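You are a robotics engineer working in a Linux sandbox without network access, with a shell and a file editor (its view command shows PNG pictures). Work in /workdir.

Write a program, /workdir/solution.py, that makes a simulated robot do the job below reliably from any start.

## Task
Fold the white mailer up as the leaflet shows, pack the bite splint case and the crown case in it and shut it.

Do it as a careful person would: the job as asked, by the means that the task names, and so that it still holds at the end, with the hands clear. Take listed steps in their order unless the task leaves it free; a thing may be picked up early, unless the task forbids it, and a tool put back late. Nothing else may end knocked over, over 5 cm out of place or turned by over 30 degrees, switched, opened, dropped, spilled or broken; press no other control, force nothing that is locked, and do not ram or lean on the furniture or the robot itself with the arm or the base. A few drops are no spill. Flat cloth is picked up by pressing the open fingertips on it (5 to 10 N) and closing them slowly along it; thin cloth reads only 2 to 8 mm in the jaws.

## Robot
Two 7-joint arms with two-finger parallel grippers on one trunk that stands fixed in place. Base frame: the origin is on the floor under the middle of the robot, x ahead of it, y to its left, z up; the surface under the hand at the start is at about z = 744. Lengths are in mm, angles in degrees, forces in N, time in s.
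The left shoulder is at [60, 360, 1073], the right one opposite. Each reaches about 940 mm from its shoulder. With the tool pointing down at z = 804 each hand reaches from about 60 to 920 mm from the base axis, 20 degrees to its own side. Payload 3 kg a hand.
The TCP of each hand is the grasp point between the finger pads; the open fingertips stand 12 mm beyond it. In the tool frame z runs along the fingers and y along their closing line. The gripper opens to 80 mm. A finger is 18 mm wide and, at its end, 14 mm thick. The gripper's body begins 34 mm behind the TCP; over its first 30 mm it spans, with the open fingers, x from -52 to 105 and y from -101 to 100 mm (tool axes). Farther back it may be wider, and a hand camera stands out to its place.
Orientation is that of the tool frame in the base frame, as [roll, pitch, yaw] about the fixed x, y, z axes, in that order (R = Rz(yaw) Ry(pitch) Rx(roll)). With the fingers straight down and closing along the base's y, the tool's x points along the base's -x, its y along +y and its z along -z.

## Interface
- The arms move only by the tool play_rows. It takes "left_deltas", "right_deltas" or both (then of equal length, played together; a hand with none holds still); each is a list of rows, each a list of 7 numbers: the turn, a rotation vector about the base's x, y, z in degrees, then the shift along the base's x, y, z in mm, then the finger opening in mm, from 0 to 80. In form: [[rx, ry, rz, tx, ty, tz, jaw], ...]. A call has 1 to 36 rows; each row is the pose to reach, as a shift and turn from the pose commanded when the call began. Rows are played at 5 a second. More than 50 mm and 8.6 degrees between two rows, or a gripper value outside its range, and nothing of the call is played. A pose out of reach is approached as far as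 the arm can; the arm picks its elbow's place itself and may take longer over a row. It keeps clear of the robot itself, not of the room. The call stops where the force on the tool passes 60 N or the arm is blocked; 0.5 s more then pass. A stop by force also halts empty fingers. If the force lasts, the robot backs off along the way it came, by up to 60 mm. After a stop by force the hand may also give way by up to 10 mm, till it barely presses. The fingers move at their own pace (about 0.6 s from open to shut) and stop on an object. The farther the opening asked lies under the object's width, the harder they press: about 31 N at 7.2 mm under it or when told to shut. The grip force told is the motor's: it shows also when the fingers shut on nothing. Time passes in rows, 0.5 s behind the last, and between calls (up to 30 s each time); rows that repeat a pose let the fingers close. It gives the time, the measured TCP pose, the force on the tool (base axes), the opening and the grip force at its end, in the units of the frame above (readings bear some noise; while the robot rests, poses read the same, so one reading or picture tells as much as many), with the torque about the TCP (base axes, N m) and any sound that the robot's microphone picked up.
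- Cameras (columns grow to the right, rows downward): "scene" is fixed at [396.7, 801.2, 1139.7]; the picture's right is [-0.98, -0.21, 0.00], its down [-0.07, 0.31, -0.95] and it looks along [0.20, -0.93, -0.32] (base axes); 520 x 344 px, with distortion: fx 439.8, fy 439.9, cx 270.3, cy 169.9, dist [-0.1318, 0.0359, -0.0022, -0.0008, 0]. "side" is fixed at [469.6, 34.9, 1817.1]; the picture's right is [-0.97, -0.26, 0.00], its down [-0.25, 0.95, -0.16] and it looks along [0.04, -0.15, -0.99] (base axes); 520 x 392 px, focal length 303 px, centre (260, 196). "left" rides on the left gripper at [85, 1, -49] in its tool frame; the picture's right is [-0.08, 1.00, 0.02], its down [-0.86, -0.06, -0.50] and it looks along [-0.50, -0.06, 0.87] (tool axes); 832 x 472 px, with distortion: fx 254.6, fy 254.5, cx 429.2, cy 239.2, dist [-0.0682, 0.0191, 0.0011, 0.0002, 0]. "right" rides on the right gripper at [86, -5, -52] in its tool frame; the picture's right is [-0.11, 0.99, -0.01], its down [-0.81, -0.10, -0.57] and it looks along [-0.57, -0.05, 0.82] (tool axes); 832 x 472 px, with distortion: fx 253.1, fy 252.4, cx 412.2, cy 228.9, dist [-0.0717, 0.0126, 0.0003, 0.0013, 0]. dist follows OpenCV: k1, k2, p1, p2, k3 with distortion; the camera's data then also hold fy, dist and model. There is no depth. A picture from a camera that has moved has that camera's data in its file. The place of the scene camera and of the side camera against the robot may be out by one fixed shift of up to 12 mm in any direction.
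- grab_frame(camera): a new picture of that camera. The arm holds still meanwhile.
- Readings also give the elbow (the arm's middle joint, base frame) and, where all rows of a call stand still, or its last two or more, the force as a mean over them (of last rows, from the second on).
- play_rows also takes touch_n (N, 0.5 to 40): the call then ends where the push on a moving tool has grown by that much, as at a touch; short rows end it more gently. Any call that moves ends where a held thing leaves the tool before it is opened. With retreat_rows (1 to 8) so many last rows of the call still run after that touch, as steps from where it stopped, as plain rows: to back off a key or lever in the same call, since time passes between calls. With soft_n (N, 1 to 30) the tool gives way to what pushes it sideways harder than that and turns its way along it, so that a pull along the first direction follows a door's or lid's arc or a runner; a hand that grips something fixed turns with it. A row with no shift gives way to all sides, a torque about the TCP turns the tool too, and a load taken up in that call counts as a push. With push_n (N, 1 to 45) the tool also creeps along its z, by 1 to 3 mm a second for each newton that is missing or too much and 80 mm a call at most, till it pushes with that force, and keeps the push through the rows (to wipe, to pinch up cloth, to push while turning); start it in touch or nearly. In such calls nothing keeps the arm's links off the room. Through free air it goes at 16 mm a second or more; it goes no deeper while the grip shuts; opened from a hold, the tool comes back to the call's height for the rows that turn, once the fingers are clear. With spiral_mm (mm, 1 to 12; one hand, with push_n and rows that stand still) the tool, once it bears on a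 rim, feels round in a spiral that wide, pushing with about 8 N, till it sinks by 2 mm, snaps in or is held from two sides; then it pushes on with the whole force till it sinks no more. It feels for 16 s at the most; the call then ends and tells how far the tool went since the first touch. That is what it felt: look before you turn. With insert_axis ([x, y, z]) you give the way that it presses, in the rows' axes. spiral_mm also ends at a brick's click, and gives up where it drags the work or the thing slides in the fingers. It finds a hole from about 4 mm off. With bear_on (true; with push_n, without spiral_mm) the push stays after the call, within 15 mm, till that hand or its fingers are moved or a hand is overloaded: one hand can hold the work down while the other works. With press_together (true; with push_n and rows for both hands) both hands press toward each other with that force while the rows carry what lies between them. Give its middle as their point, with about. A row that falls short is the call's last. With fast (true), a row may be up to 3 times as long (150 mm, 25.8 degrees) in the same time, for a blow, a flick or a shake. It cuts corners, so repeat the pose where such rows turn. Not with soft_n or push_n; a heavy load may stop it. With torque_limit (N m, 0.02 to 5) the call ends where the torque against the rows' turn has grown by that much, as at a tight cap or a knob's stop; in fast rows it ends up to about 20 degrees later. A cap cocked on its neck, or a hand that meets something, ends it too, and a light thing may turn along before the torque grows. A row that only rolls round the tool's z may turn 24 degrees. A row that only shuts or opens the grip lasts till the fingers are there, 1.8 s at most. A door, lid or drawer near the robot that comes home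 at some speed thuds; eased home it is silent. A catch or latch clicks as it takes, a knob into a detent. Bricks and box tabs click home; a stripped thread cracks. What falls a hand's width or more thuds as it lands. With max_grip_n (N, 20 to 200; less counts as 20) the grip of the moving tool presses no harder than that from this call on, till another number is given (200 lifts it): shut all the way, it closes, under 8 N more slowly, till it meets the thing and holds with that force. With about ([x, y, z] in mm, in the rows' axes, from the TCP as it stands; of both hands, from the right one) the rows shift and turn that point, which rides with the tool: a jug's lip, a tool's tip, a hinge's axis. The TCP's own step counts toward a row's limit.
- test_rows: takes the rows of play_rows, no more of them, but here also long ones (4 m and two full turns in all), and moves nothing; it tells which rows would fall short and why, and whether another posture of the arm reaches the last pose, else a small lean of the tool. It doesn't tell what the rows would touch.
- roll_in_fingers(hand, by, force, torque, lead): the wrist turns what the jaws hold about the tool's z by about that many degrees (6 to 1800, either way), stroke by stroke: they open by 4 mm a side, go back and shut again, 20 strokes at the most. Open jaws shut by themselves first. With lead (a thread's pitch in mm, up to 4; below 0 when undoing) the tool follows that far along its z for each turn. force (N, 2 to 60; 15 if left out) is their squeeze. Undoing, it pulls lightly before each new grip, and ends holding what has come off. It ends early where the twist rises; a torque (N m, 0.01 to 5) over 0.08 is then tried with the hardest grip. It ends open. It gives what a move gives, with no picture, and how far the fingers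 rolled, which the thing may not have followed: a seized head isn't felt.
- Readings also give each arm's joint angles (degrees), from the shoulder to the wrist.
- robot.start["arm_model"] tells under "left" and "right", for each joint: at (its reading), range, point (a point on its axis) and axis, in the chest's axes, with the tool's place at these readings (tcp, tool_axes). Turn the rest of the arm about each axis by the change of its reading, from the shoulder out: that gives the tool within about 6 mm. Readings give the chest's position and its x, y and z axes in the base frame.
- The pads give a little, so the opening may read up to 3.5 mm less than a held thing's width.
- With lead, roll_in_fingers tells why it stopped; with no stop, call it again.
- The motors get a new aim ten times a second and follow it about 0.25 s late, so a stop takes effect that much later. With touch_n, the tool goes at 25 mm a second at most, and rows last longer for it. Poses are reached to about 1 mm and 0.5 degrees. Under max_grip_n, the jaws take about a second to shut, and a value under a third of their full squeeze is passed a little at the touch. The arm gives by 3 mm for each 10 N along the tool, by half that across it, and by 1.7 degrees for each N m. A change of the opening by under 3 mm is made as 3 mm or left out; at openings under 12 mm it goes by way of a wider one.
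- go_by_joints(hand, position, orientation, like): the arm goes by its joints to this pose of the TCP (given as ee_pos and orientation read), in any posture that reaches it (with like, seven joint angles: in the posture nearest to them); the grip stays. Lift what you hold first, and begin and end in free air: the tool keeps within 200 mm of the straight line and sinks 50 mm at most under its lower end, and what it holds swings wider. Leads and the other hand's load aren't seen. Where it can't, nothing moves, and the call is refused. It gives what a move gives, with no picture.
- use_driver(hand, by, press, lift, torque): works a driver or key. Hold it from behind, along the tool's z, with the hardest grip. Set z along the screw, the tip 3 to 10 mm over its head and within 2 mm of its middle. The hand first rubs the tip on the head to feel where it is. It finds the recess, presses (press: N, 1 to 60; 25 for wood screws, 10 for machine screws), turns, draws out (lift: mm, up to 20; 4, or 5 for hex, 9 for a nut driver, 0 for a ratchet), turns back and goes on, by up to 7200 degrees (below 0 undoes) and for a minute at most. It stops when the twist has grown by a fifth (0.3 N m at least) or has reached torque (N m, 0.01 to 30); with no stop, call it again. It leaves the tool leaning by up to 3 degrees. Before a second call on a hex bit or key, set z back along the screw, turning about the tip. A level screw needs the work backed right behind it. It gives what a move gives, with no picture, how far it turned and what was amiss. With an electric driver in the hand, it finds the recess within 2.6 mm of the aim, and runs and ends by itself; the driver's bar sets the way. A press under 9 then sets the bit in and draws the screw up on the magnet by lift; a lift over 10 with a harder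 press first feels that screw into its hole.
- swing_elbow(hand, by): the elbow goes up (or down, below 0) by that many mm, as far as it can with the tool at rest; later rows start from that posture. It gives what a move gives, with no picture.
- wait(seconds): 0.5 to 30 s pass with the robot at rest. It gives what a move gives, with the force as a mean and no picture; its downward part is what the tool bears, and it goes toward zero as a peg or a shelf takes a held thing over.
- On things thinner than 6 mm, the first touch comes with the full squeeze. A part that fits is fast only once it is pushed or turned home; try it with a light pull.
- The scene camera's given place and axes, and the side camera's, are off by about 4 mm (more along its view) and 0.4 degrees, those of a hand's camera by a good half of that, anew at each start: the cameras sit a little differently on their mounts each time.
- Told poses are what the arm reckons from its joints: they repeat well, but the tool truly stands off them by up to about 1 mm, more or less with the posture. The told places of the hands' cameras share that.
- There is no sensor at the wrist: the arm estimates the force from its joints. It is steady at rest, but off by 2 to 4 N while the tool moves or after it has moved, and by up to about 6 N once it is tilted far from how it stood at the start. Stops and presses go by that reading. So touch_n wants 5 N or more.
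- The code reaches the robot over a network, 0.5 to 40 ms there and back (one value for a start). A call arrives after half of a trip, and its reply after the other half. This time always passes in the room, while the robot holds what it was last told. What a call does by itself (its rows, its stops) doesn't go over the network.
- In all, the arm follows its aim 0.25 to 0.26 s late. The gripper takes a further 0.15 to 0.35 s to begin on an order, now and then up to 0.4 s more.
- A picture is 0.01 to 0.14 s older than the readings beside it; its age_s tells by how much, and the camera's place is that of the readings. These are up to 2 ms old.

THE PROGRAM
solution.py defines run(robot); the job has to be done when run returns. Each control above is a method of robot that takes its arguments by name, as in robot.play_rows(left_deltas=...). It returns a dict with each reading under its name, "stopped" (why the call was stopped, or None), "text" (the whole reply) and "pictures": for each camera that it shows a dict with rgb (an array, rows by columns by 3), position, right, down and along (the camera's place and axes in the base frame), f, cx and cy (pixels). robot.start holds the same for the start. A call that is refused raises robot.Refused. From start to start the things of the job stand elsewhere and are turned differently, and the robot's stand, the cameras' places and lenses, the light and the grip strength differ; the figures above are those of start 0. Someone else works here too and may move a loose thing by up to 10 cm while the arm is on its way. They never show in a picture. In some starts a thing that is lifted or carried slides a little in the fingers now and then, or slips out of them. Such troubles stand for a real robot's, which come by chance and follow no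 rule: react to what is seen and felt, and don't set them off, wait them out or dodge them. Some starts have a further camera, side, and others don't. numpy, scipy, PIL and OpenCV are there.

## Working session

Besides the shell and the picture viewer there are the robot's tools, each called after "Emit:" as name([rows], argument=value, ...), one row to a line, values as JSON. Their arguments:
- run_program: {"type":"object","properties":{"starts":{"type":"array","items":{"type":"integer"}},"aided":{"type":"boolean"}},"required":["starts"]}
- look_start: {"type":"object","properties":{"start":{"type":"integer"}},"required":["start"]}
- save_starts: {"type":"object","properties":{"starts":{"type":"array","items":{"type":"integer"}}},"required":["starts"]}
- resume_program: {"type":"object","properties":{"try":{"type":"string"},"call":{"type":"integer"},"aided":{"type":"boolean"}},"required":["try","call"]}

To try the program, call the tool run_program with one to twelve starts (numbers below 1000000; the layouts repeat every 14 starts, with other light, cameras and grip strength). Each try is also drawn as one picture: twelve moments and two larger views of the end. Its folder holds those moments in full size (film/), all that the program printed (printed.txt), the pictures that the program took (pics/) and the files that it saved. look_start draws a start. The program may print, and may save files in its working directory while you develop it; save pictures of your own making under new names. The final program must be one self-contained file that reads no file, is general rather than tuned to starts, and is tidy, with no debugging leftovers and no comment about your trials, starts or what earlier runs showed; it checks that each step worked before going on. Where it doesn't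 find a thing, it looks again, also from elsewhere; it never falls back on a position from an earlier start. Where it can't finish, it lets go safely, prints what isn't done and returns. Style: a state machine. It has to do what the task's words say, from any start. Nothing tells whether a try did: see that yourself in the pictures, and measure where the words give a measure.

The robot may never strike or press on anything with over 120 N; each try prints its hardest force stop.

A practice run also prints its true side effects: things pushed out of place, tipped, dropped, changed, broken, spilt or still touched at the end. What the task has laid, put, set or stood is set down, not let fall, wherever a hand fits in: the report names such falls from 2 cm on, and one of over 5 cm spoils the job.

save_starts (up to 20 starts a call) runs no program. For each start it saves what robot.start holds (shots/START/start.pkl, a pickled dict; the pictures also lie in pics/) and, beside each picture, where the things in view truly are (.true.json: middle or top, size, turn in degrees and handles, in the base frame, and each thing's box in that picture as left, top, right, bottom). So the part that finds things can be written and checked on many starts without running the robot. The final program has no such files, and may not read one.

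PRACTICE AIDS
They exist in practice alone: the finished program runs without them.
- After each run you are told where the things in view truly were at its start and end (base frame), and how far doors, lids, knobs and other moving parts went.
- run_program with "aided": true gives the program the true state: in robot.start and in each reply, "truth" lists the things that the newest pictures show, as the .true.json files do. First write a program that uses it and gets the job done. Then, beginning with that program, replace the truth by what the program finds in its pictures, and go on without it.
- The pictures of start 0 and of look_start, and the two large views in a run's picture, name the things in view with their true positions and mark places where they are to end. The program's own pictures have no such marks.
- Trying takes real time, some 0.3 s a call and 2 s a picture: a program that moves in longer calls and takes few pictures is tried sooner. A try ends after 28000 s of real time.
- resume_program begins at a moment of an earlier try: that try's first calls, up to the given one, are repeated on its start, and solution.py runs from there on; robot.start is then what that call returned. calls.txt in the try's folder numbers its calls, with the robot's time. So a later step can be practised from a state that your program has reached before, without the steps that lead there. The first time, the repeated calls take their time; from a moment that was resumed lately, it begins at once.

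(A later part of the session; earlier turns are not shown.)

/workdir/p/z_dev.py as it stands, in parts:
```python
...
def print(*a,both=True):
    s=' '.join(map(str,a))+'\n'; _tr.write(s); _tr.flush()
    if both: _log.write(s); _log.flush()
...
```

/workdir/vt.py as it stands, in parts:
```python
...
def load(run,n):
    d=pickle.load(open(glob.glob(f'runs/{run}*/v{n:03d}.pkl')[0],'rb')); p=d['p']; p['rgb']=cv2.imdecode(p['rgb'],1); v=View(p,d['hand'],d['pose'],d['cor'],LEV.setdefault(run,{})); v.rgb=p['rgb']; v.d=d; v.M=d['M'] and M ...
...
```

```bash
cd /workdir && cat p/f_job.py
```

```text
# ---------------------------------------------------------------- the job

SETTING_TIME = 8  # a crease held this long keeps about 60 % of its bend
SPRUNG = 53  # so a wall that was stood up springs back to this angle
LIFT = (0, 1, 2, 3, 4, 6, 8, 10, 12, 15, 18, 21, 25, 30, 35, 40, 45, 50)  # angles of a lift by the edge
WING_ROOM = 61  # cases that end here leave a gap for the lid's wings
LID = ("lid", "wing", "tuck flap")
EARS = [(hand, end) for end in ("front", "back") for hand in HANDS]
SIDE_FLAP = ("outer wall", "wall top", "inner wall")
FLAP_SHAPES = {"flat": (0, 0, 0), "lifted": (0, 0, 24), "curled": (15, 15, 55), "sprung": (52, 40, 72),
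               "rolled": (90, 90, 90)}
LID_SHAPES = {"shut": (90, 90), "ajar": (78, 100)} | {f"open at {lid}": (lid, 50) for lid in (0, 20, 32, 43, 54, 65)}
UPRIGHT = dict.fromkeys(["front wall", "back wall"] + [f"{hand} {end} ear" for hand, end in EARS], 90)


def on_tuck_flap(lid, bend, along, outside=0.0):
    """y and z of a point on the tuck flap, with the lid raised by lid degrees and the flap bent by bend."""
    (c, s), (flap_c, flap_s) = cos_sin(lid), cos_sin(lid - bend)
    return 57.5 - 109.8 * c - along * flap_c + outside * flap_s, 64.3 + 109.8 * s + along * flap_s + outside * flap_c


class Job:
    """Each state does one step, checks it and returns the next state.

    A state that meets trouble is entered again once the hands are clear; it looks first, and
    goes on from what it sees.
    """

    MOST_TROUBLES, MOST_VISITS = 5, 15

    def __init__(self, robot):
        self.arms = Arms(robot)
        self.corrections = {hand: np.zeros(7) for hand in HANDS}
        self.mailer = self.table = self.lead = None
        self.cases, self.colour_levels, self.visits = {}, {}, Counter()

    def run(self):
        way_back = {self.arrange: self.survey, self.calibrate: self.survey,
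                    self.roll_first_side: self.raise_back_wall, self.shut: self.inspect}
        state, troubles = self.survey, Counter()
        while state:
            step = state.__name__.replace("_", " ")
            if troubles[state] == self.MOST_TROUBLES or self.visits[state] == self.MOST_VISITS:
                print(f"Not done: the step '{step}' and all that follows it. The mailer is not packed and shut.")
                return
            self.visits[state] += 1
            try:
                state = state()
            except Trouble as trouble:
                print(f"{step}: {trouble}")
                self.withdraw()
                troubles[state] += 1
                state = way_back.get(state, state)
        print("Done: the mailer is folded, holds both cases and is shut.")

    # ------------------------------------------------------------ looking

    def view(self, hand):
        picture = self.arms.call("grab_frame", camera=hand)["pictures"][hand]
        return View(picture, hand, self.arms.pose(hand), self.corrections, self.colour_levels)

    def overviews(self, spread=230):
        """Pictures of the whole table from high up."""
        views = []
        for x in (580, 400):
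            frame = Mailer([x, 0, TABLE_ABOUT], WORK_YAW)
            self.arms.move_together({hand: [poser(frame, hand)(spread, 0, 360), STAY, STAY] for hand in HANDS})
            views += [self.view(hand) for hand in HANDS]
        return views

    def go_home(self, hands=HANDS):
        """Hands clear of the mailer, with their cameras on it."""
        self.arms.move_together({hand: [poser(self.mailer, hand)(140, -90, 260, spin=60), STAY, STAY]
                                 for hand in hands})
        for hand in hands:
            self.arms.raise_elbow(hand)

    def look(self, hands=HANDS, doubtful=()):
        """Find the mailer anew; the panels whose names end in a doubtful word don't count."""
        self.go_home(hands)
        views = [self.view(hand) for hand in hands]
        panels = [name for name in PANELS if not name.endswith(doubtful)]
        fits = [refine(self.mailer, views, panels)]
        for span, swing, band, enough in ((16, 4, 4, 500), (130, 40, 8, 200)):
            shifts, turns = np.arange(-span, span + 1, band), range(-swing, swing + 1, band // 2)
            guess = search(self.mailer, views, panels, grid(shifts, shifts, 0), turns, band)
            fits.append(refine(guess, views, panels))
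            mailer, agreeing = max(fits, key=lambda fit: fit[1])
            if agreeing > enough * len(hands):
                self.mailer = mailer
                return views
        raise Trouble("the mailer is not where it was")

    def measure(self, views, panel, low, high):
        self.mailer = self.mailer.bent(panel, crease_angle(self.mailer, views, panel, range(low, high + 1, 2)))
        return self.mailer.angles[panel]

    def likeliest(self, views, panels, shapes):
        """Which of the shapes the pictures show; each gives the bends of these panels."""
        origin, yaw, angles = self.mailer.origin, self.mailer.yaw, self.mailer.angles
        mailers = {shape: Mailer(origin, yaw, angles | dict(zip(panels, bends))) for shape, bends in shapes.items()}
        best = min(mailers, key=lambda shape: sum(view.misfit(mailers[shape], self.table) for view in views))
        self.mailer = mailers[best]
        return best

    def search_cases(self, names, views):
        """Find the cases in these pictures, or else in new ones from other places."""
        for spread in (230, 400, 150, None):
            found = {name: find_case(name, views, self.table) for name in names}
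            self.cases.update({name: case for name, case in found.items() if case})
            names = [name for name in names if not found[name]]
            if not names:
                return
            views = self.overviews(spread) if spread else []
        raise Trouble(f"the {names[0]} is not to be seen")

    def withdraw(self, hands=HANDS):
        """Set down what is carried, let go of the rest and lift the hands clear."""
        arms = self.arms
        for hand in hands:
            try:
                if arms.carrying == hand and arms.width(hand) > 15:
                    arms.carrying = None
                    arms.shift(hand, (self.table.height - arms.tip(hand)[2]) * Z, step=4, touch_n=6)
                arms.carrying = None if arms.carrying == hand else arms.carrying
                if arms.tip(hand)[2] < TABLE_ABOUT + 240:
                    arms.ease_off(hand, 0)
                    if arms.width(hand) > 1:
                        arms.jaws(hand, arms.width(hand) + 12)
                    arms.shift(hand, 12 * Z, step=4)
                    arms.shift(hand, -90 * arms.told[hand].axes[:, 2], step=8)
                    arms.shift(hand, (TABLE_ABOUT + 260 - arms.tip(hand)[2]) * Z, step=20)
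            except Trouble as trouble:
                print(f"while lifting the {hand} hand clear: {trouble}")

    # ------------------------------------------------------------ handling the cases

    def grip_on(self, case, hand):
        """The pose that takes a case by its long sides; far away the wrist leans toward the shoulder."""
        outward = bearing(case.place - SHOULDERS[hand])
        askew = wrap(case.yaw - outward, 90 if case.length < 1.2 * case.width else 180)
        ahead, across = cos_sin(askew)
        needed = max(0, stretch(hand, case.place) - REACH) / 2.9
        lean = np.clip(needed * across, -8, 8)
        tilt = min(21, (needed - lean * across) / max(ahead, 0.3))
        height = 9 + 0.4 * abs(lean)
        return poser(Mailer(case.place, outward + askew - 90), "right")(0, 0, height, 80, lean=-lean, tilt=-tilt)

    def pick(self, name, hand):
        """Take the case and lift it just clear of the other things. Gives the pose it was taken in."""
        arms = self.arms
        heights = [170, 95, 35]
        for _ in range(9):
            expected, height = self.cases[name], heights.pop(0)
            grip = self.grip_on(expected, hand)
            arms.move(hand, grip._replace(place=grip.place + height * Z), STAY, STAY, step=min(40, height / 3))
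            case = self.cases[name] = find_case(name, [self.view(hand)], self.table) or expected
            if case is expected or np.linalg.norm(case.place - expected.place) > 15:
                heights = [130, 35]
            if not heights:
                break
        else:
            raise Trouble(f"the {name} is no longer where it was")
        grip = self.grip_on(case, hand)
        arms.move(hand, grip._replace(place=grip.place + 22 * Z), step=8)
        if arms.move(hand, grip, step=4, touch_n=8) and arms.pose(hand)[0][2] > grip.place[2] + 5:
            raise Trouble(f"the fingers came down on the {name}")
        arms.jaws(hand, 0, max_grip_n=200)
        if abs(arms.width(hand) - case.width) > 12:
            raise Trouble(f"the jaws missed the {name}")
        arms.carrying = hand
        arms.shift(hand, 28 * Z, step=10)
        return grip

    def release(self, hand, gap):
        if self.arms.width(hand) < 30:
            raise Trouble("the case has slipped out of the fingers")
        self.arms.carrying = None
        self.arms.jaws(hand, self.arms.width(hand) + gap)

    def park(self, name, place):
        arms, hand = self.arms, nearer_hand(self.cases[name].place)
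        arms.shift(OTHER[hand], 200 * SIDE[hand] * Y)
        grip = self.pick(name, hand)
        target = grip.place + place - self.cases[name].place
        arms.move(hand, Waypoint(target + 28 * Z), step=20)
        arms.move(hand, Waypoint(target), step=3, touch_n=6)
        self.release(hand, 16)
        arms.shift(hand, 170 * Z)

    # ------------------------------------------------------------ moving the flat blank

    def drag(self, poses):
        """Move the blank along the poses between two fingertips, as far as the arms get in one stroke."""
        arms = self.arms
        notch, count = best_stroke(poses)
        if count < 2:
            raise Trouble("the mailer is out of the hands' reach")
        twist = WORK_YAW - (poses[0].yaw + poses[count - 1].yaw) / 2
        spins = {hand: 90 * round((twist + 45 * SIDE[hand]) / 90) for hand in HANDS}

        def in_notch(hand, pose, gap, z):
            fingertip = np.abs(turn(Z, spins[hand]) @ [14, 9, 0])
            x, y, _ = SIDE[hand] * (notch + np.sign(notch) * (fingertip + gap))
            z += np.interp(self.table.margin(pose.to_base([x, y, 0])), [25, 45], [0.8, 0])  # clear of the table's edge
            return poser(pose, "right")(x, y, z + self.table.height - pose.origin[2], 0, spin=spins[hand])

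        def both(stations, **options):
            return arms.move_together({hand: [in_notch(hand, *s) for s in stations] for hand in HANDS}, **options)

        start, end = poses[0], poses[count - 1]
        both([(start, 18, 160)] * 3)
        seen, agreeing = refine(start, [self.view(hand) for hand in HANDS], PANELS)
        if agreeing < 200 or np.linalg.norm(seen.origin - start.origin) > 10:
            raise Trouble("the mailer is no longer where it was")
        both([(start, 18, 26)], step=20)
        feeler = not both([(start, 18, 9)], step=4, touch_n=8) and both([(start, 18, -10)], step=1.5, touch_n=6)
        if not feeler:
            raise Trouble("the fingertips did not find the table")
        self.table.height = arms.tip(feeler)[2]
        both([(start, 18, 0.9), (start, 0.5, 0.9)], step=5)
        both([(pose, 0.5, 0.9) for pose in poses[:count]])
        both([(end, 6, 0.9), (end, 8, 30)], step=5)
        both([(end, 8, 200)])

    # ------------------------------------------------------------ states

    def survey(self):
        """Find the blank, the table and the cases."""
        views = self.overviews(230 if self.table else 230 + 80 * (self.visits[self.survey] - 1))
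        self.mailer = find_blank(views)
        table, self.table = self.table, self.table or Table(views, self.mailer)
        self.mailer.origin[2] = self.table.height
        self.search_cases(CASES, views)
        if not table:
            self.table.note_obstacles(self.cases.values())
        return self.arrange

    def arrange(self):
        """Make one move toward a layout in which the blank faces the robot with room all round."""
        plan = plan_layout(self.mailer, self.cases, self.table)
        if plan.parking:
            self.park(*next(iter(plan.parking.items())))
        elif not arrived(plan.poses):
            self.drag(plan.poses)
        else:
            return self.calibrate
        return self.survey

    def calibrate(self):
        """Feel the table's height, and find how the cameras sit by seeing the blank from three sides."""
        arms, heights, views = self.arms, [], []
        self.go_home()
        for hand in HANDS:
            at = poser(self.mailer, hand)
            arms.move(hand, at(130, 0, 60, 0, spin=60))
            arms.move(hand, at(130, 0, 14), step=12)
            if not arms.move(hand, at(130, 0, -10), step=1.5, touch_n=6):
                raise Trouble("the fingertips did not find the table")
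            heights.append(arms.tip(hand)[2] - CARD)
            arms.ease_off(hand)
            self.go_home([hand])
        self.table.height = self.mailer.origin[2] = np.mean(heights)
        for x, y, z, spin in ((140, -90, 260, 60), (130, 110, 220, 150), (150, -40, 200, -25)):
            arms.move_together({hand: [poser(self.mailer, hand)(x, y, z, spin=spin), STAY, STAY] for hand in HANDS})
            views += [self.view(hand) for hand in HANDS]
        self.mailer, agreeing = refine(self.mailer, views, PANELS, lenses=True)
        if agreeing < 2500:
            raise Trouble("the mailer is no longer where it was")
        self.lead = nearer_hand(self.mailer.origin)
        return self.crease_ears

    def crease_ears(self):
        """Give all four ears a lasting bend, so that they turn in with their walls."""
        for _ in range(3):
            views = self.look(doubtful=("ear",))
            slack = [(hand, end) for hand, end in EARS if self.measure(views, f"{hand} {end} ear", 0, 110) < 75]
            if not slack:
                return self.raise_front_wall
            for k, (hand, end) in enumerate(slack):
                if k:
                    self.look(doubtful=("ear",))
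                self.crease_ear(hand, end)
        raise Trouble("an ear does not stay up")

    def crease_ear(self, hand, end):
        arms, helper, y = self.arms, OTHER[hand], 84 if end == "back" else -84
        at, helper_at = poser(self.mailer, hand), poser(self.mailer, helper)

        def underside(angle, along):
            c, s = cos_sin(angle)
            return 85 + along * c + 1.5 * s, y, 1.5 + along * s - 1.5 * c

        def on_wall(z, x=45):
            return helper_at(x, 1.05 * y, z, 24, spin=90, lean=18, point=(9, 0, 12))

        def at_edge(angle, along, lean=0, up=0.0):
            return at(*np.add(underside(angle, along), up * Z), 0, lean=lean, point=(0, 14, 12))

        def behind(angle, along, up_finger=0, lean=20):
< truncated lines 301-476 >
...le, [32, 60], [30, 25]), jaw)

        def astride(x, z, lean, outer_x):
            jaw = (outer_x - x) / cos_sin(lean)[0]
            return at(x, -4, z, jaw, lean=lean, point=(0, jaw / 2, 12))

        def tucking(angle, along, lean, outer_x=90.5):
            c, s = cos_sin(angle)
            return astride(82 + along * c + 1.5 * s, 67 + along * s - 1.5 * c, lean, outer_x)

        if shape == "flat":
            self.lift_side_flap(hand)
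        if shape == "sprung":
            arms.move(hand, astride(88, 140, 32, 150))
            arms.move(hand, astride(88, 80, 32, 150), astride(50, 79, 30, 112), step=4)
        else:
            arms.move(hand, finger_back(230, 100, 20), finger_back(228, 50, 20))
            arms.move(hand, finger_back(225, 14, 20), step=8)
            arms.move(hand, finger_back(211, 15, 20), finger_back(206, 28, 29), finger_back(196, 38, 30),
                      finger_back(180, 42, 30), raising(32), raising(45), raising(60, 30),
                      *[raising(angle, 60) for angle in range(70, 111, 10)], astride(52, 80, 25, 110), step=4, swing=3)
        for stage in ([astride(36, 82, 25, 100), tucking(172, 50, 25, 92)],
                      [tucking(185, 49, 24), tucking(200, 47, 22), tucking(215, 45, 18)],
                      [tucking(230, 43, 12), tucking(240, 42, 8), tucking(250, 41, 4)],
                      [tucking(258, 40.5, 0), tucking(265, 40, 0)]):
            arms.move(hand, *stage, step=3, swing=2, max_grip_n=200)
            if np.linalg.norm(arms.force(hand)) > 35:
                raise Trouble(f"the {hand} inner wall is caught on something")

    def press_tabs_home(self, hand):
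        """The palm presses on the wall. A squeeze brings the tabs over their slots; on its release they snap in."""
        arms, at, clicks = self.arms, poser(self.mailer, hand), self.arms.clicks
        for _ in range(2):
            arms.move(hand, at(86, -4, 26, 0), *[STAY] * 20, step=9)
            if arms.width(hand) < 7:
                raise Trouble("the wall is not between the jaws")
            arms.jaws(hand, 15)
            arms.jaws(hand, 11.2)
            stages = [(11.2, 10), (11.2, 30), (11.2, 36)]
            for light, firm in ((16, 30), (12, 34), (20, 38), (14, 42), (8, 43)):
                stages += [(None, light), (0, light), (0, firm), (15, firm)]
            for jaw, force in stages:
                if arms.clicks == clicks:
                    arms.move(hand, Waypoint(jaw=jaw), *[STAY] * 11, push_n=force)
            arms.ease_off(hand, 0)
            if arms.clicks > clicks:
                break
        arms.jaws(hand, 50)
        if arms.clicks > clicks:
            arms.push(hand, 35, rows=15)
        arms.ease_off(hand)
        arms.move(hand, at(90, -4, 90, 70), at(130, -4, 125), step=6)

    def locate(self, name):
        """The hand on the case's side of the mailer, and the case's x and y as that hand's waypoints have them."""
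        x, y, _ = self.mailer.from_base(self.cases[name].place)
        return "right" if x > 0 else "left", abs(x), y

    def outer_edge(self, name):
        """How far from the box's middle the case ends."""
        case = self.cases[name]
        return self.locate(name)[1] + np.abs(cos_sin(case.yaw - self.mailer.yaw)) @ [case.length, case.width] / 2

    def look_inside(self):
        """The names of the cases that are in the box."""
        self.stand_aside(OTHER[self.lead])
        views = []
        for x in (45, -45):
            self.arms.move(self.lead, poser(self.mailer, self.lead)(x, -10, 130, 80), STAY, STAY)
            views.append(self.view(self.lead))
        self.arms.move(self.lead, poser(self.mailer, self.lead)(0, -10, 130))
        self.stand_aside(self.lead)
        found = {name: find_packed(name, views, self.table, self.mailer) for name in CASES}
        self.cases.update({name: case for name, case in found.items() if case})
        return [name for name in CASES if found[name]]

    def slide(self, hand, over_case, outward):
        """Slide a case sideways under the closed fingertips."""
        arms = self.arms
        arms.move(hand, over_case._replace(place=over_case.place + 70 * Z), over_case)
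        if arms.shift(hand, -80 * Z, step=3, touch_n=6):
            arms.shift(hand, -3 * Z)
            arms.shift(hand, self.mailer.axes @ X * SIDE[hand] * outward, step=3)
        arms.shift(hand, 120 * Z, step=15)
        self.stand_aside(hand)

    def slide_inside(self, name):
        """Slide a packed case to where it leaves room for its neighbour and for the lid's wing."""
        (hand, x, y), outward = self.locate(name), WING_ROOM - self.outer_edge(name)
        if self.cases[name].width < 35:  # it stands on its edge: tip it over
            outward = -40
        self.hold_rim(OTHER[hand])
        over_case = poser(self.mailer, hand)(np.clip(x - 4, 34, 60), min(y, 10), 90, 0, lean=-6)
        self.slide(hand, over_case, outward + 2 * np.sign(outward))
        self.let_rim_go(OTHER[hand])

    def slide_clear(self, name):
        """Slide a case away from the box until there is room for the open hand."""
        hand, x, y = self.locate(name)
        at = poser(self.mailer, hand)
        before_lid = y < 20
        over_case = at(max(x, 108), min(y, 0), 90, 0, lean=15) if before_lid else at(x, y, 90, 0, spin=90, lean=25)
        self.slide(hand, over_case, 250 - max(x, 108))

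    def pack(self):
        """Make one move toward having the cases side by side in the box, with room for the lid's wings."""
        views = self.look()
        inside = self.look_inside()
        waiting = [name for name in CASES if name not in inside]
        self.search_cases(waiting, views)
        if inside and self.visits[self.pack] < 10:
            name = max(inside, key=self.outer_edge)
            if self.outer_edge(name) > WING_ROOM + 7 or waiting and self.outer_edge(name) < WING_ROOM - 5:
                self.slide_inside(name)
                return self.pack
        if not waiting:
            return self.crease_wings
        _, x, y = self.locate(waiting[0])
        if x < 215 and abs(y) < 180:
            self.slide_clear(waiting[0])
        else:
            self.put_in(waiting[0], *inside)
        return self.pack

    def put_in(self, name, neighbour=None):
        arms, (hand, x, y) = self.arms, self.locate(name)
        at = poser(self.mailer, hand)
        side = -1 if neighbour and self.locate(neighbour)[0] == hand else 1
        self.stand_aside(OTHER[hand])
        arms.move(hand, at(270, 0, 250, spin=45))
        self.pick(name, hand)
        slot = side * (50 - arms.width(hand) / 2)
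        arms.move(hand, Waypoint(np.append(at(max(x, 265), y, 0).place[:2], arms.told[hand].place[2])),
                  at(265, -4, 36), at(200, -4, 36), at(150, -4, 88), at(slot, -4, 86), at(slot, -4, 47))
        arms.move(hand, at(slot, -4, 26 if neighbour else 21), step=5, touch_n=7)  # a finger stays above the neighbour
        if self.mailer.from_base(arms.tip(hand))[2] > 31:
            raise Trouble(f"the {name} does not go down into the box")
        self.release(hand, 4)
        arms.move(hand, at(slot, -4, 90), step=8)
        arms.move(hand, at(150, -20, 150))

    def hold_side_wall(self, hand):
        arms, at = self.arms, poser(self.mailer, hand)
        arms.move(hand, at(130, -70, 110, 30, tilt=-15), at(85, -51, 85, tilt=-15))
        arms.move(hand, at(85, -36, 36, tilt=-15), step=10)
        arms.jaws(hand, 0, max_grip_n=200)
        if not 5 < arms.width(hand) < 14:
            raise Trouble(f"the jaws missed the {hand} wall")
        arms.bear_on(hand, 15)

    def let_side_wall_go(self, hand):
        arms = self.arms
        arms.ease_off(hand, 0)
        arms.jaws(hand, 24)
        arms.shift(hand, -55 * arms.told[hand].axes[:, 2], step=12)
        arms.move(hand, poser(self.mailer, hand)(180, -80, 130))

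    def crease_wings(self):
        """Crease the first wing that is still flat."""
        views = self.look(doubtful=("wing",))
        flat = [hand for hand in HANDS if self.measure(views, f"{hand} wing", 0, 96) < 45]
        if not flat:
            self.mailer.angles.update({f"{hand} wing": 93 for hand in HANDS})
            return self.crease_tuck_flap
        self.stand_aside(flat[0])
        self.hold_side_wall(OTHER[flat[0]])
        self.crease_wing(flat[0])
        self.let_side_wall_go(OTHER[flat[0]])
        return self.crease_wings

    def crease_wing(self, hand):
        """From the side, push the wing forward with the back of a finger, then squeeze it toward the lid."""
        arms, at = self.arms, poser(self.mailer, hand)

        def behind(angle, along, jaw, face, away=0):
            c, s = cos_sin(angle)
            return at(77 + along * c + 1.5 * s + away, 59 - along * s + 1.5 * c, 122 + away / 3, jaw,
                      spin=90, lean=72, point=(9, jaw / 2 + face, 12))

        arms.move(hand, behind(-30, 45, 0, 14, away=90))
        arms.move(hand, behind(-30, 45, 0, 14), step=15)
        arms.move(hand, *[behind(angle, 40, 0, 14) for angle in (0, 15, 30, 45)],
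                  behind(55, 42, 20, 14), behind(65, 44, 40, 14), behind(75, 45, 60, 14), behind(88, 46, 60, 14),
                  behind(95, 32, 60, 0), behind(110, 31, 48, 0), behind(125, 31, 32, 0),
                  behind(140, 30, 21, 0), behind(157, 30, 14.7, 0), step=3, max_grip_n=200)
        arms.wait(SETTING_TIME)
        arms.move(hand, behind(125, 31, 45, 0), behind(95, 34, 60, 0), step=4)
        arms.move(hand, behind(95, 34, 60, 0, away=110), step=15)
        self.stand_aside(hand)
        self.mailer = self.mailer.bent(f"{hand} wing", 93)

    def stand_aside(self, hand):
        self.arms.move(hand, poser(self.mailer, hand)(270, -20, 220, spin=45))
        self.arms.raise_elbow(hand)

    def crease_tuck_flap(self):
        """Pinch the flap from the side and bend it forward. A lid that has sprung half open is first set upright."""
        arms, hand, helper = self.arms, "left", "right"
        self.look(doubtful=("tuck flap",))
        at = poser(self.mailer, hand)
        lid, flap = 92 - self.mailer.angles.get("lid", 0), self.mailer.angles.get("tuck flap", 0)

        def on_flap(raised, bend, jaw, away=0):
            return at(54 + away, *on_tuck_flap(raised, bend, 34), jaw,
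                      spin=90, lean=75, tilt=max(raised, 65) - bend - 90)

        self.stand_aside(hand)
        self.hold_rim(helper)
        arms.move(hand, on_flap(92, flap, 60, away=100), on_flap(lid, flap, 60, away=100))
        arms.move(hand, on_flap(lid, flap, 60), step=15)
        if lid < 85:
            arms.jaws(hand, 16)
            arms.move(hand, *[on_flap(raised, flap, 16) for raised in np.linspace(lid, 114, 16)], swing=3)
            arms.wait(SETTING_TIME)
            arms.move(hand, on_flap(103, flap, 16), on_flap(92, flap, 16), swing=3)
            self.mailer = self.mailer.bent("lid", 0)
        arms.jaws(hand, 0, max_grip_n=20)
        arms.move(hand, *[on_flap(92, bend, 0) for bend in range(flap + 5, 86, 5)], swing=3)
        arms.wait(6)
        if not 1 < arms.width(hand) < 8:
            raise Trouble("the jaws missed the tuck flap")
        arms.move(hand, *[on_flap(92, bend, 0) for bend in range(80, 49, -5)])
        arms.jaws(hand, 16)
        arms.move(hand, on_flap(92, 50, 16, away=100), step=15)
        self.mailer = self.mailer.bent("tuck flap", 47)
        self.stand_aside(hand)
        self.let_rim_go(helper)
        return self.shut

    def hold_rim(self, hand):
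        """Hold the box down from the side with both fingertips on a wall's top, where the lid gets past them."""
        at = poser(self.mailer, hand)

        def on_rim(z, away=0):
            return at(86.5 + away, 0, z, 70, spin=-90, lean=82, point=(-9, 0, 12))

        self.arms.move(hand, at(220, -40, 220, 70, spin=-45, lean=20), on_rim(110, away=50))
        self.arms.move(hand, on_rim(76), step=12)
        self.arms.move(hand, on_rim(64), step=3)
        self.arms.bear_on(hand, 30, insert_axis=[0, 0, -1])

    def let_rim_go(self, hand):
        self.arms.ease_off(hand, 0)
        self.arms.shift(hand, 15 * Z, step=5)
        self.arms.move(hand, Waypoint(self.arms.told[hand].place + self.mailer.axes @ [60 * SIDE[hand], 0, 30]),
                       poser(self.mailer, hand)(220, -40, 220, spin=-45, lean=20))

    def shut(self):
        """A finger on the tuck flap and one on the lid bring it down and steer the flap in behind the front wall."""
        arms, hand, helper = self.arms, "left", "right"

        def on_flap(raised, bend, along=37, face=0, forward=0, down=0, jaw=None):
            y, z = on_tuck_flap(raised, bend, along, CARD / 2)
            jaw = jaw or np.interp(raised, [31, 40, 50], [54, 47, 44])
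            return poser(self.mailer, hand)(-25, y - forward, z - down, jaw, spin=90, lean=15, tilt=-11,
                                            point=(9, jaw / 2 + face, 12))

        self.look(doubtful=("tuck flap",))
        self.hold_rim(helper)
        self.look([hand], doubtful=("tuck flap",))
        arms.move(hand, poser(self.mailer, hand)(150, 0, 260, 44, spin=90, lean=15, tilt=-11))
        lid, flap = 91 - self.mailer.angles.get("lid", -1), self.mailer.angles["tuck flap"]
        if lid > 55:
            arms.move(hand, on_flap(lid, flap, 50, 14, down=-40))
            arms.move(hand, on_flap(lid, flap, 50, 14), on_flap(lid - 1, 65, 50, 14), on_flap(lid - 4, 85, 50, 14),
                      on_flap(min(lid - 4, 75), 88), on_flap(65, 90), on_flap(55, 94), step=3)
            for bend in (115, 123, 131):
                arms.move(hand, on_flap(46, bend - 10), on_flap(40, bend - 2), step=2)
                way_in = [on_flap(raised, bend) for raised in (35, 31, 27, 23)]
                if not arms.move(hand, *way_in, STAY, step=2, touch_n=15):
                    break
            else:
                raise Trouble("the tuck flap does not go in")
        else:
            arms.move(hand, on_flap(23, 110, forward=19, down=-50, jaw=75))
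        arms.move(hand, on_flap(23, 110, forward=19, down=1, jaw=75), STAY,
                  on_flap(23, 110, forward=24, down=14, jaw=79), step=3)
        arms.push(hand, 15, rows=8)
        arms.wait(SETTING_TIME + 2)
        arms.ease_off(hand)
        arms.shift(hand, 60 * Z)
        self.let_rim_go(helper)
        self.go_home()
        self.mailer.angles.update({"lid": 90, "tuck flap": 90})
        return self.inspect

    def inspect(self):
        """See that the lid stays shut by itself."""
        self.arms.wait(SETTING_TIME)
        self.look(doubtful=LID)
        self.arms.move_together({hand: [poser(self.mailer, hand)(150, -50, 190, spin=90, lean=25), STAY, STAY]
                                 for hand in HANDS})
        shape = self.likeliest([self.view(hand) for hand in HANDS], ["lid", "tuck flap"], LID_SHAPES)
        return {"shut": None, "ajar": self.shut}.get(shape, self.crease_tuck_flap)


def run(robot):
    Job(robot).run()
```

```bash
cd /workdir && cat > /tmp/t.py <<'E'
import pickle,glob,sys
for n in (337,348,349,352,358):
    try: d=pickle.load(open(f'runs/087_start111/v{n}.pkl','rb'))
    except Exception as e: print(e); continue
    for k,t in d['truth'].items():
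        if 'splint' in k: print(n,k in d['fresh'],t)
E
python /tmp/t.py | cut -c1-300; cat p/e_arms.py
```

```text
337 True {'name': 'bite splint case', 'centre': [778.0, 179.0, 745.0], 'size': [76.0, 53.0, 21.0], 'yaw': 54.0, 'tilt': 0, 'foot_top_z': [735.0, 756.0]}
348 True {'name': 'bite splint case', 'centre': [488.0, 88.0, 998.0], 'size': [76.0, 53.0, 21.0], 'yaw': -67.0, 'tilt': 4, 'foot_top_z': [985.0, 1010.0]}
349 True {'name': 'bite splint case', 'centre': [488.0, 88.0, 998.0], 'size': [76.0, 53.0, 21.0], 'yaw': -67.0, 'tilt': 4, 'foot_top_z': [985.0, 1010.0]}
352 True {'name': 'bite splint case', 'centre': [572.0, 207.0, 959.0], 'size': [76.0, 53.0, 21.0], 'yaw': -52.0, 'tilt': 4, 'foot_top_z': [947.0, 972.0]}
358 True {'name': 'bite splint case', 'centre': [581.0, 232.0, 1108.0], 'size': [76.0, 53.0, 21.0], 'yaw': 0.0, 'tilt': 4, 'foot_top_z': [1095.0, 1120.0]}
# ---------------------------------------------------------------- moving

Waypoint = namedtuple("Waypoint", "place axes jaw", defaults=(None, None, None))  # None: as it is
STAY = Waypoint()
TIP = (0, 0, 12)  # between the fingertips, in the tool's frame
FINGERS_DOWN = np.array([[0, -1, 0], [-1, 0, 0], [0, 0, -1]])  # in the mailer's frame, camera at the front
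ELBOW_UP = [10, -1.5, 2, 139, 0, 42.5, -33]


def poser(frame, hand):
    """A maker of waypoints in the mailer's frame. They are written for the right hand and mirrored for the left.

    The tool's point goes to x, y, z. The hand spins about the vertical, then its wrist leans
    outward and tilts toward the lid.
    """
    s = SIDE[hand]

    def at(x, y, z, jaw=None, spin=0, lean=0, tilt=0, point=TIP):
        axes = frame.axes @ turn(X, -tilt) @ turn(Y, s * lean) @ turn(Z, s * spin) @ FINGERS_DOWN
        return Waypoint(frame.to_base([s * x, y, z]) - axes @ np.multiply(point, [1, s, 1]), axes, jaw)

    return at


class Arms:
    """Plays waypoints as rows and keeps track of what the arms were last told."""

    def __init__(self, robot):
        self.robot, self.reading, self.clicks = robot, robot.start, 0
        self.carrying, self.bearing = None, {}
        self.told = {hand: Waypoint(*self.pose(hand), np.clip(self.width(hand), 0, 80)) for hand in HANDS}

    def call(self, control, **arguments):
        try:
            reply = getattr(self.robot, control)(**arguments)
        except self.robot.Refused as refusal:
            raise Trouble(f"the robot refused: {refusal}") from refusal
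        if "left_ee_pos" in reply:
            self.reading = reply
        self.clicks += str(reply.get("heard")).count("click")
        return reply

    def pose(self, hand):
        return (np.array(self.reading[f"{hand}_ee_pos"], float),
                Rotation.from_euler("xyz", self.reading[f"{hand}_orientation"], degrees=True).as_matrix())

    def tip(self, hand):
        place, axes = self.pose(hand)
        return place + axes @ TIP

    def width(self, hand):
        return self.reading[f"{hand}_width"]

    def force(self, hand):
        return np.array(self.reading[f"{hand}_contact_force"], float)

    def take_over(self, hand, loaded=False):
        """Go on from the measured pose; a loaded arm was told to be farther in than it is."""
        place, axes = self.pose(hand)
        if loaded:
            place -= axes @ (self.force(hand) @ axes * [0.17, 0.17, 0.33])
        self.told[hand] = Waypoint(place, axes, self.told[hand].jaw)

    def rows(self, hand, waypoints, step, swing):
        """Split the way into rows. In long steps the jaws go at once, in short ones along with the hand."""
        rows, last = [], self.told[hand]
        for waypoint in waypoints:
            goal = Waypoint(*(old if new is None else new for old, new in zip(last, waypoint)))
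            twist = Rotation.from_matrix(goal.axes @ last.axes.T).as_rotvec(degrees=True)
            count = int(np.ceil(max(1, np.linalg.norm(goal.place - last.place) / step, np.linalg.norm(twist) / swing)))
            rows += [Waypoint(last.place + (goal.place - last.place) * part, turn(twist, part) @ last.axes,
                              goal.jaw if step > 8 else last.jaw + (goal.jaw - last.jaw) * part)
                     for part in np.arange(1, count + 1) / count]
            last = goal
        return rows

    def delta(self, hand, row):
        twist = Rotation.from_matrix(row.axes @ self.told[hand].axes.T).as_rotvec(degrees=True)
        return [float(value) for value in (*twist, *(row.place - self.told[hand].place), np.clip(row.jaw, 0, 80))]

    def move_together(self, ways, step=40, swing=8, patience=2, **options):
        """Move the hands along their waypoints. Where an expected touch ends it, gives the hand that felt it."""
        rows = {hand: self.rows(hand, waypoints, step, swing) for hand, waypoints in ways.items()}
        count, done = max(map(len, rows.values())), 0
        rows = {hand: way + way[-1:] * (count - len(way)) for hand, way in rows.items()}
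        self.bearing = {hand: push for hand, push in self.bearing.items() if hand not in ways}
        while done < count:
            deltas = {f"{hand}_deltas": [self.delta(hand, row) for row in way[done:done + 36]]
                      for hand, way in rows.items()}
            reply = self.call("play_rows", **deltas, **options)
            reason = reply["stopped"]
            if reason:
                self.recover(rows, reason)
                if "as was asked" in reason:
                    return "left" if "left hand" in reason else "right"
                if self.carrying and "held thing left" in reason:
                    self.carrying = None
                    raise Trouble("the case has slipped out of the fingers")
                if not patience:
                    raise Trouble(reason)
                # A jolt, or card sliding out of a pinch, stops the arm too: go on with the remaining rows.
                done = min(done + int(reason.split("row ")[1].split()[0]) - 1, count - 1)
                rest = {hand: way[done:] for hand, way in rows.items()}
                return self.move_together(rest, patience=patience - 1, **options)
            done = min(done + 36, count)
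            self.told.update({hand: way[done - 1] for hand, way in rows.items()})
            for hand, way in rows.items():
                if "push_n" in options:
                    self.take_over(hand, loaded=True)
                elif f"{hand} hand out of reach" in reply["text"]:
                    self.take_over(hand)
                    if np.linalg.norm(self.told[hand].place - way[done - 1].place) > 6:
                        raise Trouble(f"the {hand} arm does not get there")
        return None

    def recover(self, hands, reason):
        """After a stop the arms stay where they are, and an overload has ended a lasting push."""
        for hand in hands:
            self.take_over(hand)
        if "passed its limit" in reason:
            for hand, push in self.bearing.items():
                self.take_over(hand)
                self.bear_on(hand, **push)

    def move(self, hand, *waypoints, **options):
        return self.move_together({hand: waypoints}, **options)

    def shift(self, hand, by, **options):
        return self.move(hand, Waypoint(self.told[hand].place + by), **options)

    def jaws(self, hand, opening, **options):
        self.move(hand, Waypoint(jaw=opening), **options)

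    def push(self, hand, newtons, rows=5, **options):
        self.move(hand, *[STAY] * rows, push_n=newtons, **options)

    def bear_on(self, hand, newtons, **options):
        """Push, and go on pushing while the other hand works."""
        self.push(hand, newtons, bear_on=True, **options)
        self.bearing = {hand: dict(options, newtons=newtons)}

    def ease_off(self, hand, clear=8):
        """End a push by drawing back slowly."""
        place, axes = self.pose(hand)
        self.take_over(hand, loaded=True)
        self.move(hand, Waypoint(place - clear * axes[:, 2]), step=3)
        self.take_over(hand)

    def wait(self, seconds):
        self.call("wait", seconds=seconds)

    def raise_elbow(self, hand):
        """Undo the twist that the arm gathers over time; it would lead the elbow down or toward the other arm."""
        place, axes, _ = self.told[hand]
        if np.abs(np.subtract(self.reading[f"{hand}_joint angles"], ELBOW_UP)[[0, 2]]).max() > 25:
            with suppress(Trouble):
                self.call("go_by_joints", hand=hand, position=place.tolist(), like=ELBOW_UP,
                          orientation=Rotation.from_matrix(axes).as_euler("xyz", degrees=True).tolist())
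            self.wait(0.5)
        self.take_over(hand)
```

```bash
cd /workdir && grep -n "" runs/087_start69/log.txt | sed -n '/== pack/,$p' | cut -c1-170 | head -50; ./ts 418 436 087_start69 | cut -c1-170
```

```text
42:== pack call 313 t740
43:  look 316 moved 0.4,0.1 -0.0 L 1540 @-0.2,1.0,-0.6 y-0.2 
44:  case crown None
45:== pack call 346 t784
46:  look 349 moved 0.3,0.1 -0.1 L 1570 @-0.5,0.9,-0.6 y-0.1 
47:  packed bite  at -24.3,-1.2 true -24.4,-1.5,12.9 tilt 0 y-0 -0.3,-0.5
48:  case crown None
49:== pack call 375 t829
50:  look 378 moved -0.4,1.4 0.8 L 1575 @-0.0,0.5,-0.6 y0.1 
51:  packed bite  at -35.0,-1.8 true -35.0,-2.5,12.9 tilt 0 y-1 0.2,-0.3
52:  case crown None
53:== pack call 408 t874
54:  look 413 moved -0.1,-0.2 0.1 L 1530 @0.0,0.7,-0.6 y-0.0 
55:  packed bite  at -35.0,-2.9 true -35.0,-2.3,12.9 tilt 0 y2 -0.5,0.2
56:  packed crown at 25.2,-1.2 true 26.0,-0.3,10.9 tilt 0 y1 1.7,1.6
57:== crease_wings call 420 t888
58:  look 423 moved 0.2,0.0 -0.1 L 1485 @-0.2,0.7,-0.6 y0.1 
59:  NOTE 426 hold_side_wall:1330 stopped in row 6 (right hand): the force on the tool passed its limit at 76 N (the readings are from after the stop); the commanded pose
60:  NOTE 427 hold_side_wall:1330 stopped in row 1 (right hand): the force on the tool passed its limit at 88 N (the readings are from after the stop); the commanded pose
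61:  NOTE 428 hold_side_wall:1330 stopped in row 1 (right hand): the force on the tool passed its limit at 73 N (the readings are from after the stop); the commanded pose
62:crease wings: stopped in row 1 (right hand): the force on the tool passed its limit at 73 N (the readings are from after the stop); the commanded pose is now the measu
63:== crease_wings call 437 t912
64:  look 440 moved -1.2,2.6 0.8 L 1415 @-0.0,0.1,-0.6 y0.3 
65:== crease_wings call 457 t960
66:  look 460 moved 0.6,1.4 -1.0 L 1485 @0.4,0.7,-0.6 y0.3 Lw=96 Rt=88
67:  measure left wing 75.0 96.2
68:== crease_wings call 477 t1009
69:  look 480 moved 0.2,1.4 -0.1 L 1560 @0.2,0.3,-0.6 y0.4 Lw=96 Rw=95 Lt=88 Rt=88
70:  measure left wing 75.0 96.2
71:  measure right wing 75.0 95.2
72:== crease_tuck_flap call 480 t1011
73:  look 483 moved 0.1,-0.0 -0.0 L 1745 @0.1,0.3,-0.6 y0.4 Lw=96 Rw=95 Lt=88 Rt=88
74:== shut call 502 t1066
75:  look 505 moved 0.4,0.3 -0.1 L 1685 @-0.3,0.1,-0.6 y0.5 tuck=48 Lw=96 Rw=95 Lt=88 Rt=88
76:  look 511 moved -2.0,-0.8 0.2 L 800 @1.7,0.9,-0.6 y0.3 tuck=48 Lw=96 Rw=95 Lt=88
77:== inspect call 526 t1133
78:  look 530 moved 2.1,0.6 -0.3 L 1625 @-0.4,1.3,-0.6 y0.6 lid=92 Lw=95 Rw=95 Lt=88
79:  shape lid shut [285, 1341, 546, 1176, 1733, 2306, 2768, 2516] Lw=95 Rw=95 Lt=88
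80:Done: the mailer is folded, holds both cases and is shut.
81:END t1145 Lw=95 Rw=95 Lt=88 bite  -35,-2,13 y1 crown 26,-0,11 y1
419 look_inside:1256 |r -0.6,-10.2,130.0 F -0,-2,-1 w80.1 |  @0.0,0.7,-0.6 y-0.0
420 stand_aside:1378 |r 269.9,-20.4,219.6 F -2,-2,-2 w80.1 |  @0.0,0.7,-0.6 y-0.0
packed bite  at -35.0,-2.9 true -35.0,-2.3,12.9 tilt 0 y2 -0.5,0.2
packed crown at 25.2,-1.2 true 26.0,-0.3,10.9 tilt 0 y1 1.7,1.6
== crease_wings call 420 t888
look 423 moved 0.2,0.0 -0.1 L 1485 @-0.2,0.7,-0.6 y0.1 
measure left wing 0.0 0.2
measure right wing 0.0 -0.6
424 stand_aside:1378 |l -270.2,-19.9,219.4 F 0,-1,1 w0.0 |  @-0.2,0.7,-0.6 y0.1
425 hold_side_wall:1329 |r 85.2,-52.1,84.6 F 1,-3,-1 w30.2 |  @-0.2,0.7,-0.6 y0.1
NOTE 426 hold_side_wall:1330 stopped in row 6 (right hand): the force on the tool passed its limit at 76 N
426 hold_side_wall:1330 |r 84.4,-45.1,66.0 F 2,-3,3 w29.7 |  @-0.2,0.7,-0.6 y0.1
NOTE 427 hold_side_wall:1330 stopped in row 1 (right hand): the force on the tool passed its limit at 88 N
427 hold_side_wall:1330 |r 83.6,-44.3,66.1 F 1,-3,4 w30.0 |  @-1.2,2.7,-0.6 y1.1
NOTE 428 hold_side_wall:1330 stopped in row 1 (right hand): the force on the tool passed its limit at 73 N
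428 hold_side_wall:1330 |r 83.2,-43.0,66.0 F 1,-4,6 w30.0 |  @-1.2,2.7,-0.6 y1.1
crease wings: stopped in row 1 (right hand): the force on the tool passed its limit at 73 N
429 withdraw:837 |l -269.4,-20.4,219.7 F 0,-1,-1 w0.0 |  @-1.2,2.7,-0.6 y1.1
430 withdraw:840 |l -269.4,-20.0,231.3 F -1,-1,-2 w0.0 |  @-1.2,2.7,-0.6 y1.1
431 withdraw:841 |l -269.2,-20.6,321.1 F -1,-0,-2 w0.0 |  @-1.2,2.7,-0.6 y1.1
432 withdraw:842 |l -268.9,-19.9,269.0 F -1,-0,1 w0.0 |  @-1.2,2.7,-0.6 y1.1
433 withdraw:837 |r 83.2,-43.7,67.0 F 0,-0,-1 w30.2 |  @-1.2,2.7,-0.6 y1.1
434 withdraw:839 |r 83.3,-43.6,67.5 F 0,-1,-0 w42.3 |  @-1.2,2.7,-0.6 y1.1
435 withdraw:840 |r 83.6,-43.9,79.3 F -1,-1,-2 w42.3 |  @-1.2,2.7,-0.6 y1.1
436 withdraw:841 |r 85.4,-67.9,165.9 F 0,-1,-2 w42.3 |  @-1.2,2.7,-0.6 y1.1
```

```bash
cd /workdir && sed -n '1,/== calibrate/p' runs/087_start110/log.txt | cut -c1-190; ./ts 137 150 087_start110 | cut -c1-190
```

```text
== survey call 0 t0
  case bite  err -9.5,-4.3 y0 1.3,3.0
== arrange call 6 t5
  plan 140 590,0,751 from 704,156,751 48 @5.3,-2.7,-2.3 y-0.5 {'crown': '808,-224'}
== survey call 21 t38
  case bite  err -9.5,-4.3 y1 1.1,2.5
== arrange call 27 t43
  plan 100 590,0,751 from 704,156,751 48 @5.3,-3.5,-2.3 y-0.4 {}
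== survey call 37 t74
  case bite  err -8.5,-2.7 y1 0.6,2.7
== arrange call 43 t79
  plan 50 590,0,749 from 609,-59,749 0 @3.1,3.9,-0.5 y-0.2 {}
== survey call 53 t110
  case bite  err -8.6,-3.7 y0 1.0,2.9
== arrange call 59 t115
  plan 50 590,0,749 from 588,17,749 -78 @-2.9,5.4,-0.3 y-0.8 {}
== survey call 69 t141
  case bite  err -9.0,-3.3 y2 0.6,2.3
== arrange call 75 t146
  plan 50 590,0,749 from 584,3,749 -84 @-4.6,4.7,-0.6 y-0.3 {}
== survey call 85 t172
  case bite  err -9.0,-3.5 y0 1.5,2.5
== arrange call 91 t177
  plan 50 590,0,749 from 585,3,749 -84 @-3.7,4.5,-0.5 y-0.8 {}
== survey call 101 t204
  case bite  err -9.3,-2.6 y1 1.0,2.8
== arrange call 107 t209
  plan 50 590,0,749 from 587,3,749 -86 @-3.7,4.3,-0.5 y-0.4 {}
== survey call 117 t235
  case bite  err -9.6,-2.7 y3 0.2,3.0
== arrange call 123 t240
  plan 50 590,0,749 from 587,3,749 -86 @-4.4,4.3,-0.5 y-0.3 {}
== survey call 133 t266
  case bite  err -8.8,-2.9 y0 0.3,2.4
== arrange call 139 t272
  plan 50 590,0,749 from 587,2,749 -86 @-3.5,4.8,-0.6 y-0.9 {}
  NOTE 146 drag:931 stopped in row 6 (right hand): the force on the tool passed its limit at 60 N (the readings are from after the stop); the commanded pose is now the measured one
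== survey call 150 t298
  case bite  err -7.9,-2.0 y0 1.7,2.8
== arrange call 156 t304
  plan 0 590,0,747 from 589,-5,747 -90 @-4.5,3.4,1.1 y-0.2 {}
== calibrate call 156 t304
137 overviews:777 |l -240.1,-169.3,354.8 F -1,1,-1 w0.0 |r 218.1,-204.0,354.4 F 1,-1,-2 w0.0 |  @-2.3,5.2,-0.5 y-1.3
case bite  err -8.8,-2.9 y0 0.3,2.4
case crown err 1.4,-1.6 y-1 -3.1,-3.7
== arrange call 139 t272
plan 50 590,0,749 from 587,2,749 -86 @-3.5,4.8,-0.6 y-0.9 {}
140 drag:922 |l -162.8,88.7,159.6 F -1,1,0 w0.0 |r 167.6,-84.3,159.9 F -0,0,-1 w0.0 |  @-3.5,4.8,-0.6 y-0.9
143 drag:926 |l -162.6,89.9,26.1 F -0,-2,-1 w0.0 |r 167.6,-84.8,26.6 F -2,1,2 w0.0 |  @-3.5,4.8,-0.6 y-0.9
144 drag:927 |l -162.5,89.1,9.3 F -1,0,-0 w0.0 |r 167.0,-84.1,9.0 F 2,-2,3 w0.0 |  @-3.5,4.8,-0.6 y-0.9
NOTE 145 drag:927 stopped in row 11 (left hand): the force on the tool changed by as much as was asked
145 drag:927 |l -162.4,89.1,-1.7 F -1,0,-1 w0.0 |r 167.4,-84.2,-0.1 F -1,-1,1 w0.0 |  @-3.5,4.8,-0.6 y-0.9
NOTE 146 drag:931 stopped in row 6 (right hand): the force on the tool passed its limit at 60 N
146 drag:931 |l -149.2,74.2,-1.5 F -4,2,-1 w0.0 |r 153.6,-67.9,-0.1 F 3,-1,0 w9.6 |  @-1.6,2.7,-0.6 y0.1
147 drag:931 |l -146.9,71.8,0.2 F -6,2,-0 w0.0 |r 151.5,-66.8,-0.3 F 7,-4,4 w0.0 |  @0.3,1.5,0.4 y0.1
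148 drag:932 |l -139.0,84.2,0.5 F -5,2,0 w0.0 |r 149.6,-74.0,-0.2 F 6,0,1 w0.0 |  @3.5,4.3,0.4 y-3.9
149 drag:933 |l -144.1,91.4,28.6 F -0,1,-1 w0.0 |r 154.0,-82.1,28.2 F -0,1,-3 w0.0 |  @3.5,4.3,-0.6 y-3.9
150 drag:934 |l -143.8,91.2,198.2 F 0,2,-2 w0.0 |r 153.8,-82.7,198.9 F -1,0,-4 w0.0 |  @3.5,4.3,-0.6 y-3.9
== survey call 150 t298
```

```bash
cd /workdir && grep -h "passed its limit" runs/08[0-7]_*/log.txt runs/07*/log.txt | sed -E 's/ *NOTE [0-9]+ ([a-z_]+):[0-9]+ .*limit at ([0-9]+) N.*/\1 \2/' | grep -v : | sort | awk '{a[$1]=a[$1]" "$2} END{for(k in a) print k, a[k]}'; ls -d runs/08[0-7]_* runs/07* | wc -l; grep -H "drag.*passed its limit" runs/0[6-8]*/log.txt | cut -c1-140
```

```text
roll_over  60 60 60 60 60 60 60 60
press_tabs_home  60 60 63
drag  60 60
run  112
slide  60 69 94
hold_side_wall  73 76 88
51
runs/065_start43/log.txt:  NOTE 52 drag:899 stopped in row 8 (left hand): the force on the tool passed its limit at 79 N (the readings are f
runs/065_start43/log.txt:  NOTE 53 drag:899 stopped in row 3 (left hand): the force on the tool passed its limit at 88 N (the readings are f
runs/065_start43/log.txt:  NOTE 54 drag:899 stopped in row 3 (left hand): the force on the tool passed its limit at 72 N (the readings are f
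runs/087_start110/log.txt:  NOTE 146 drag:931 stopped in row 6 (right hand): the force on the tool passed its limit at 60 N (the readings ar
runs/087_start111/log.txt:  NOTE 51 drag:932 stopped in row 14 (right hand): the force on the tool passed its limit at 60 N (the readings ar
```

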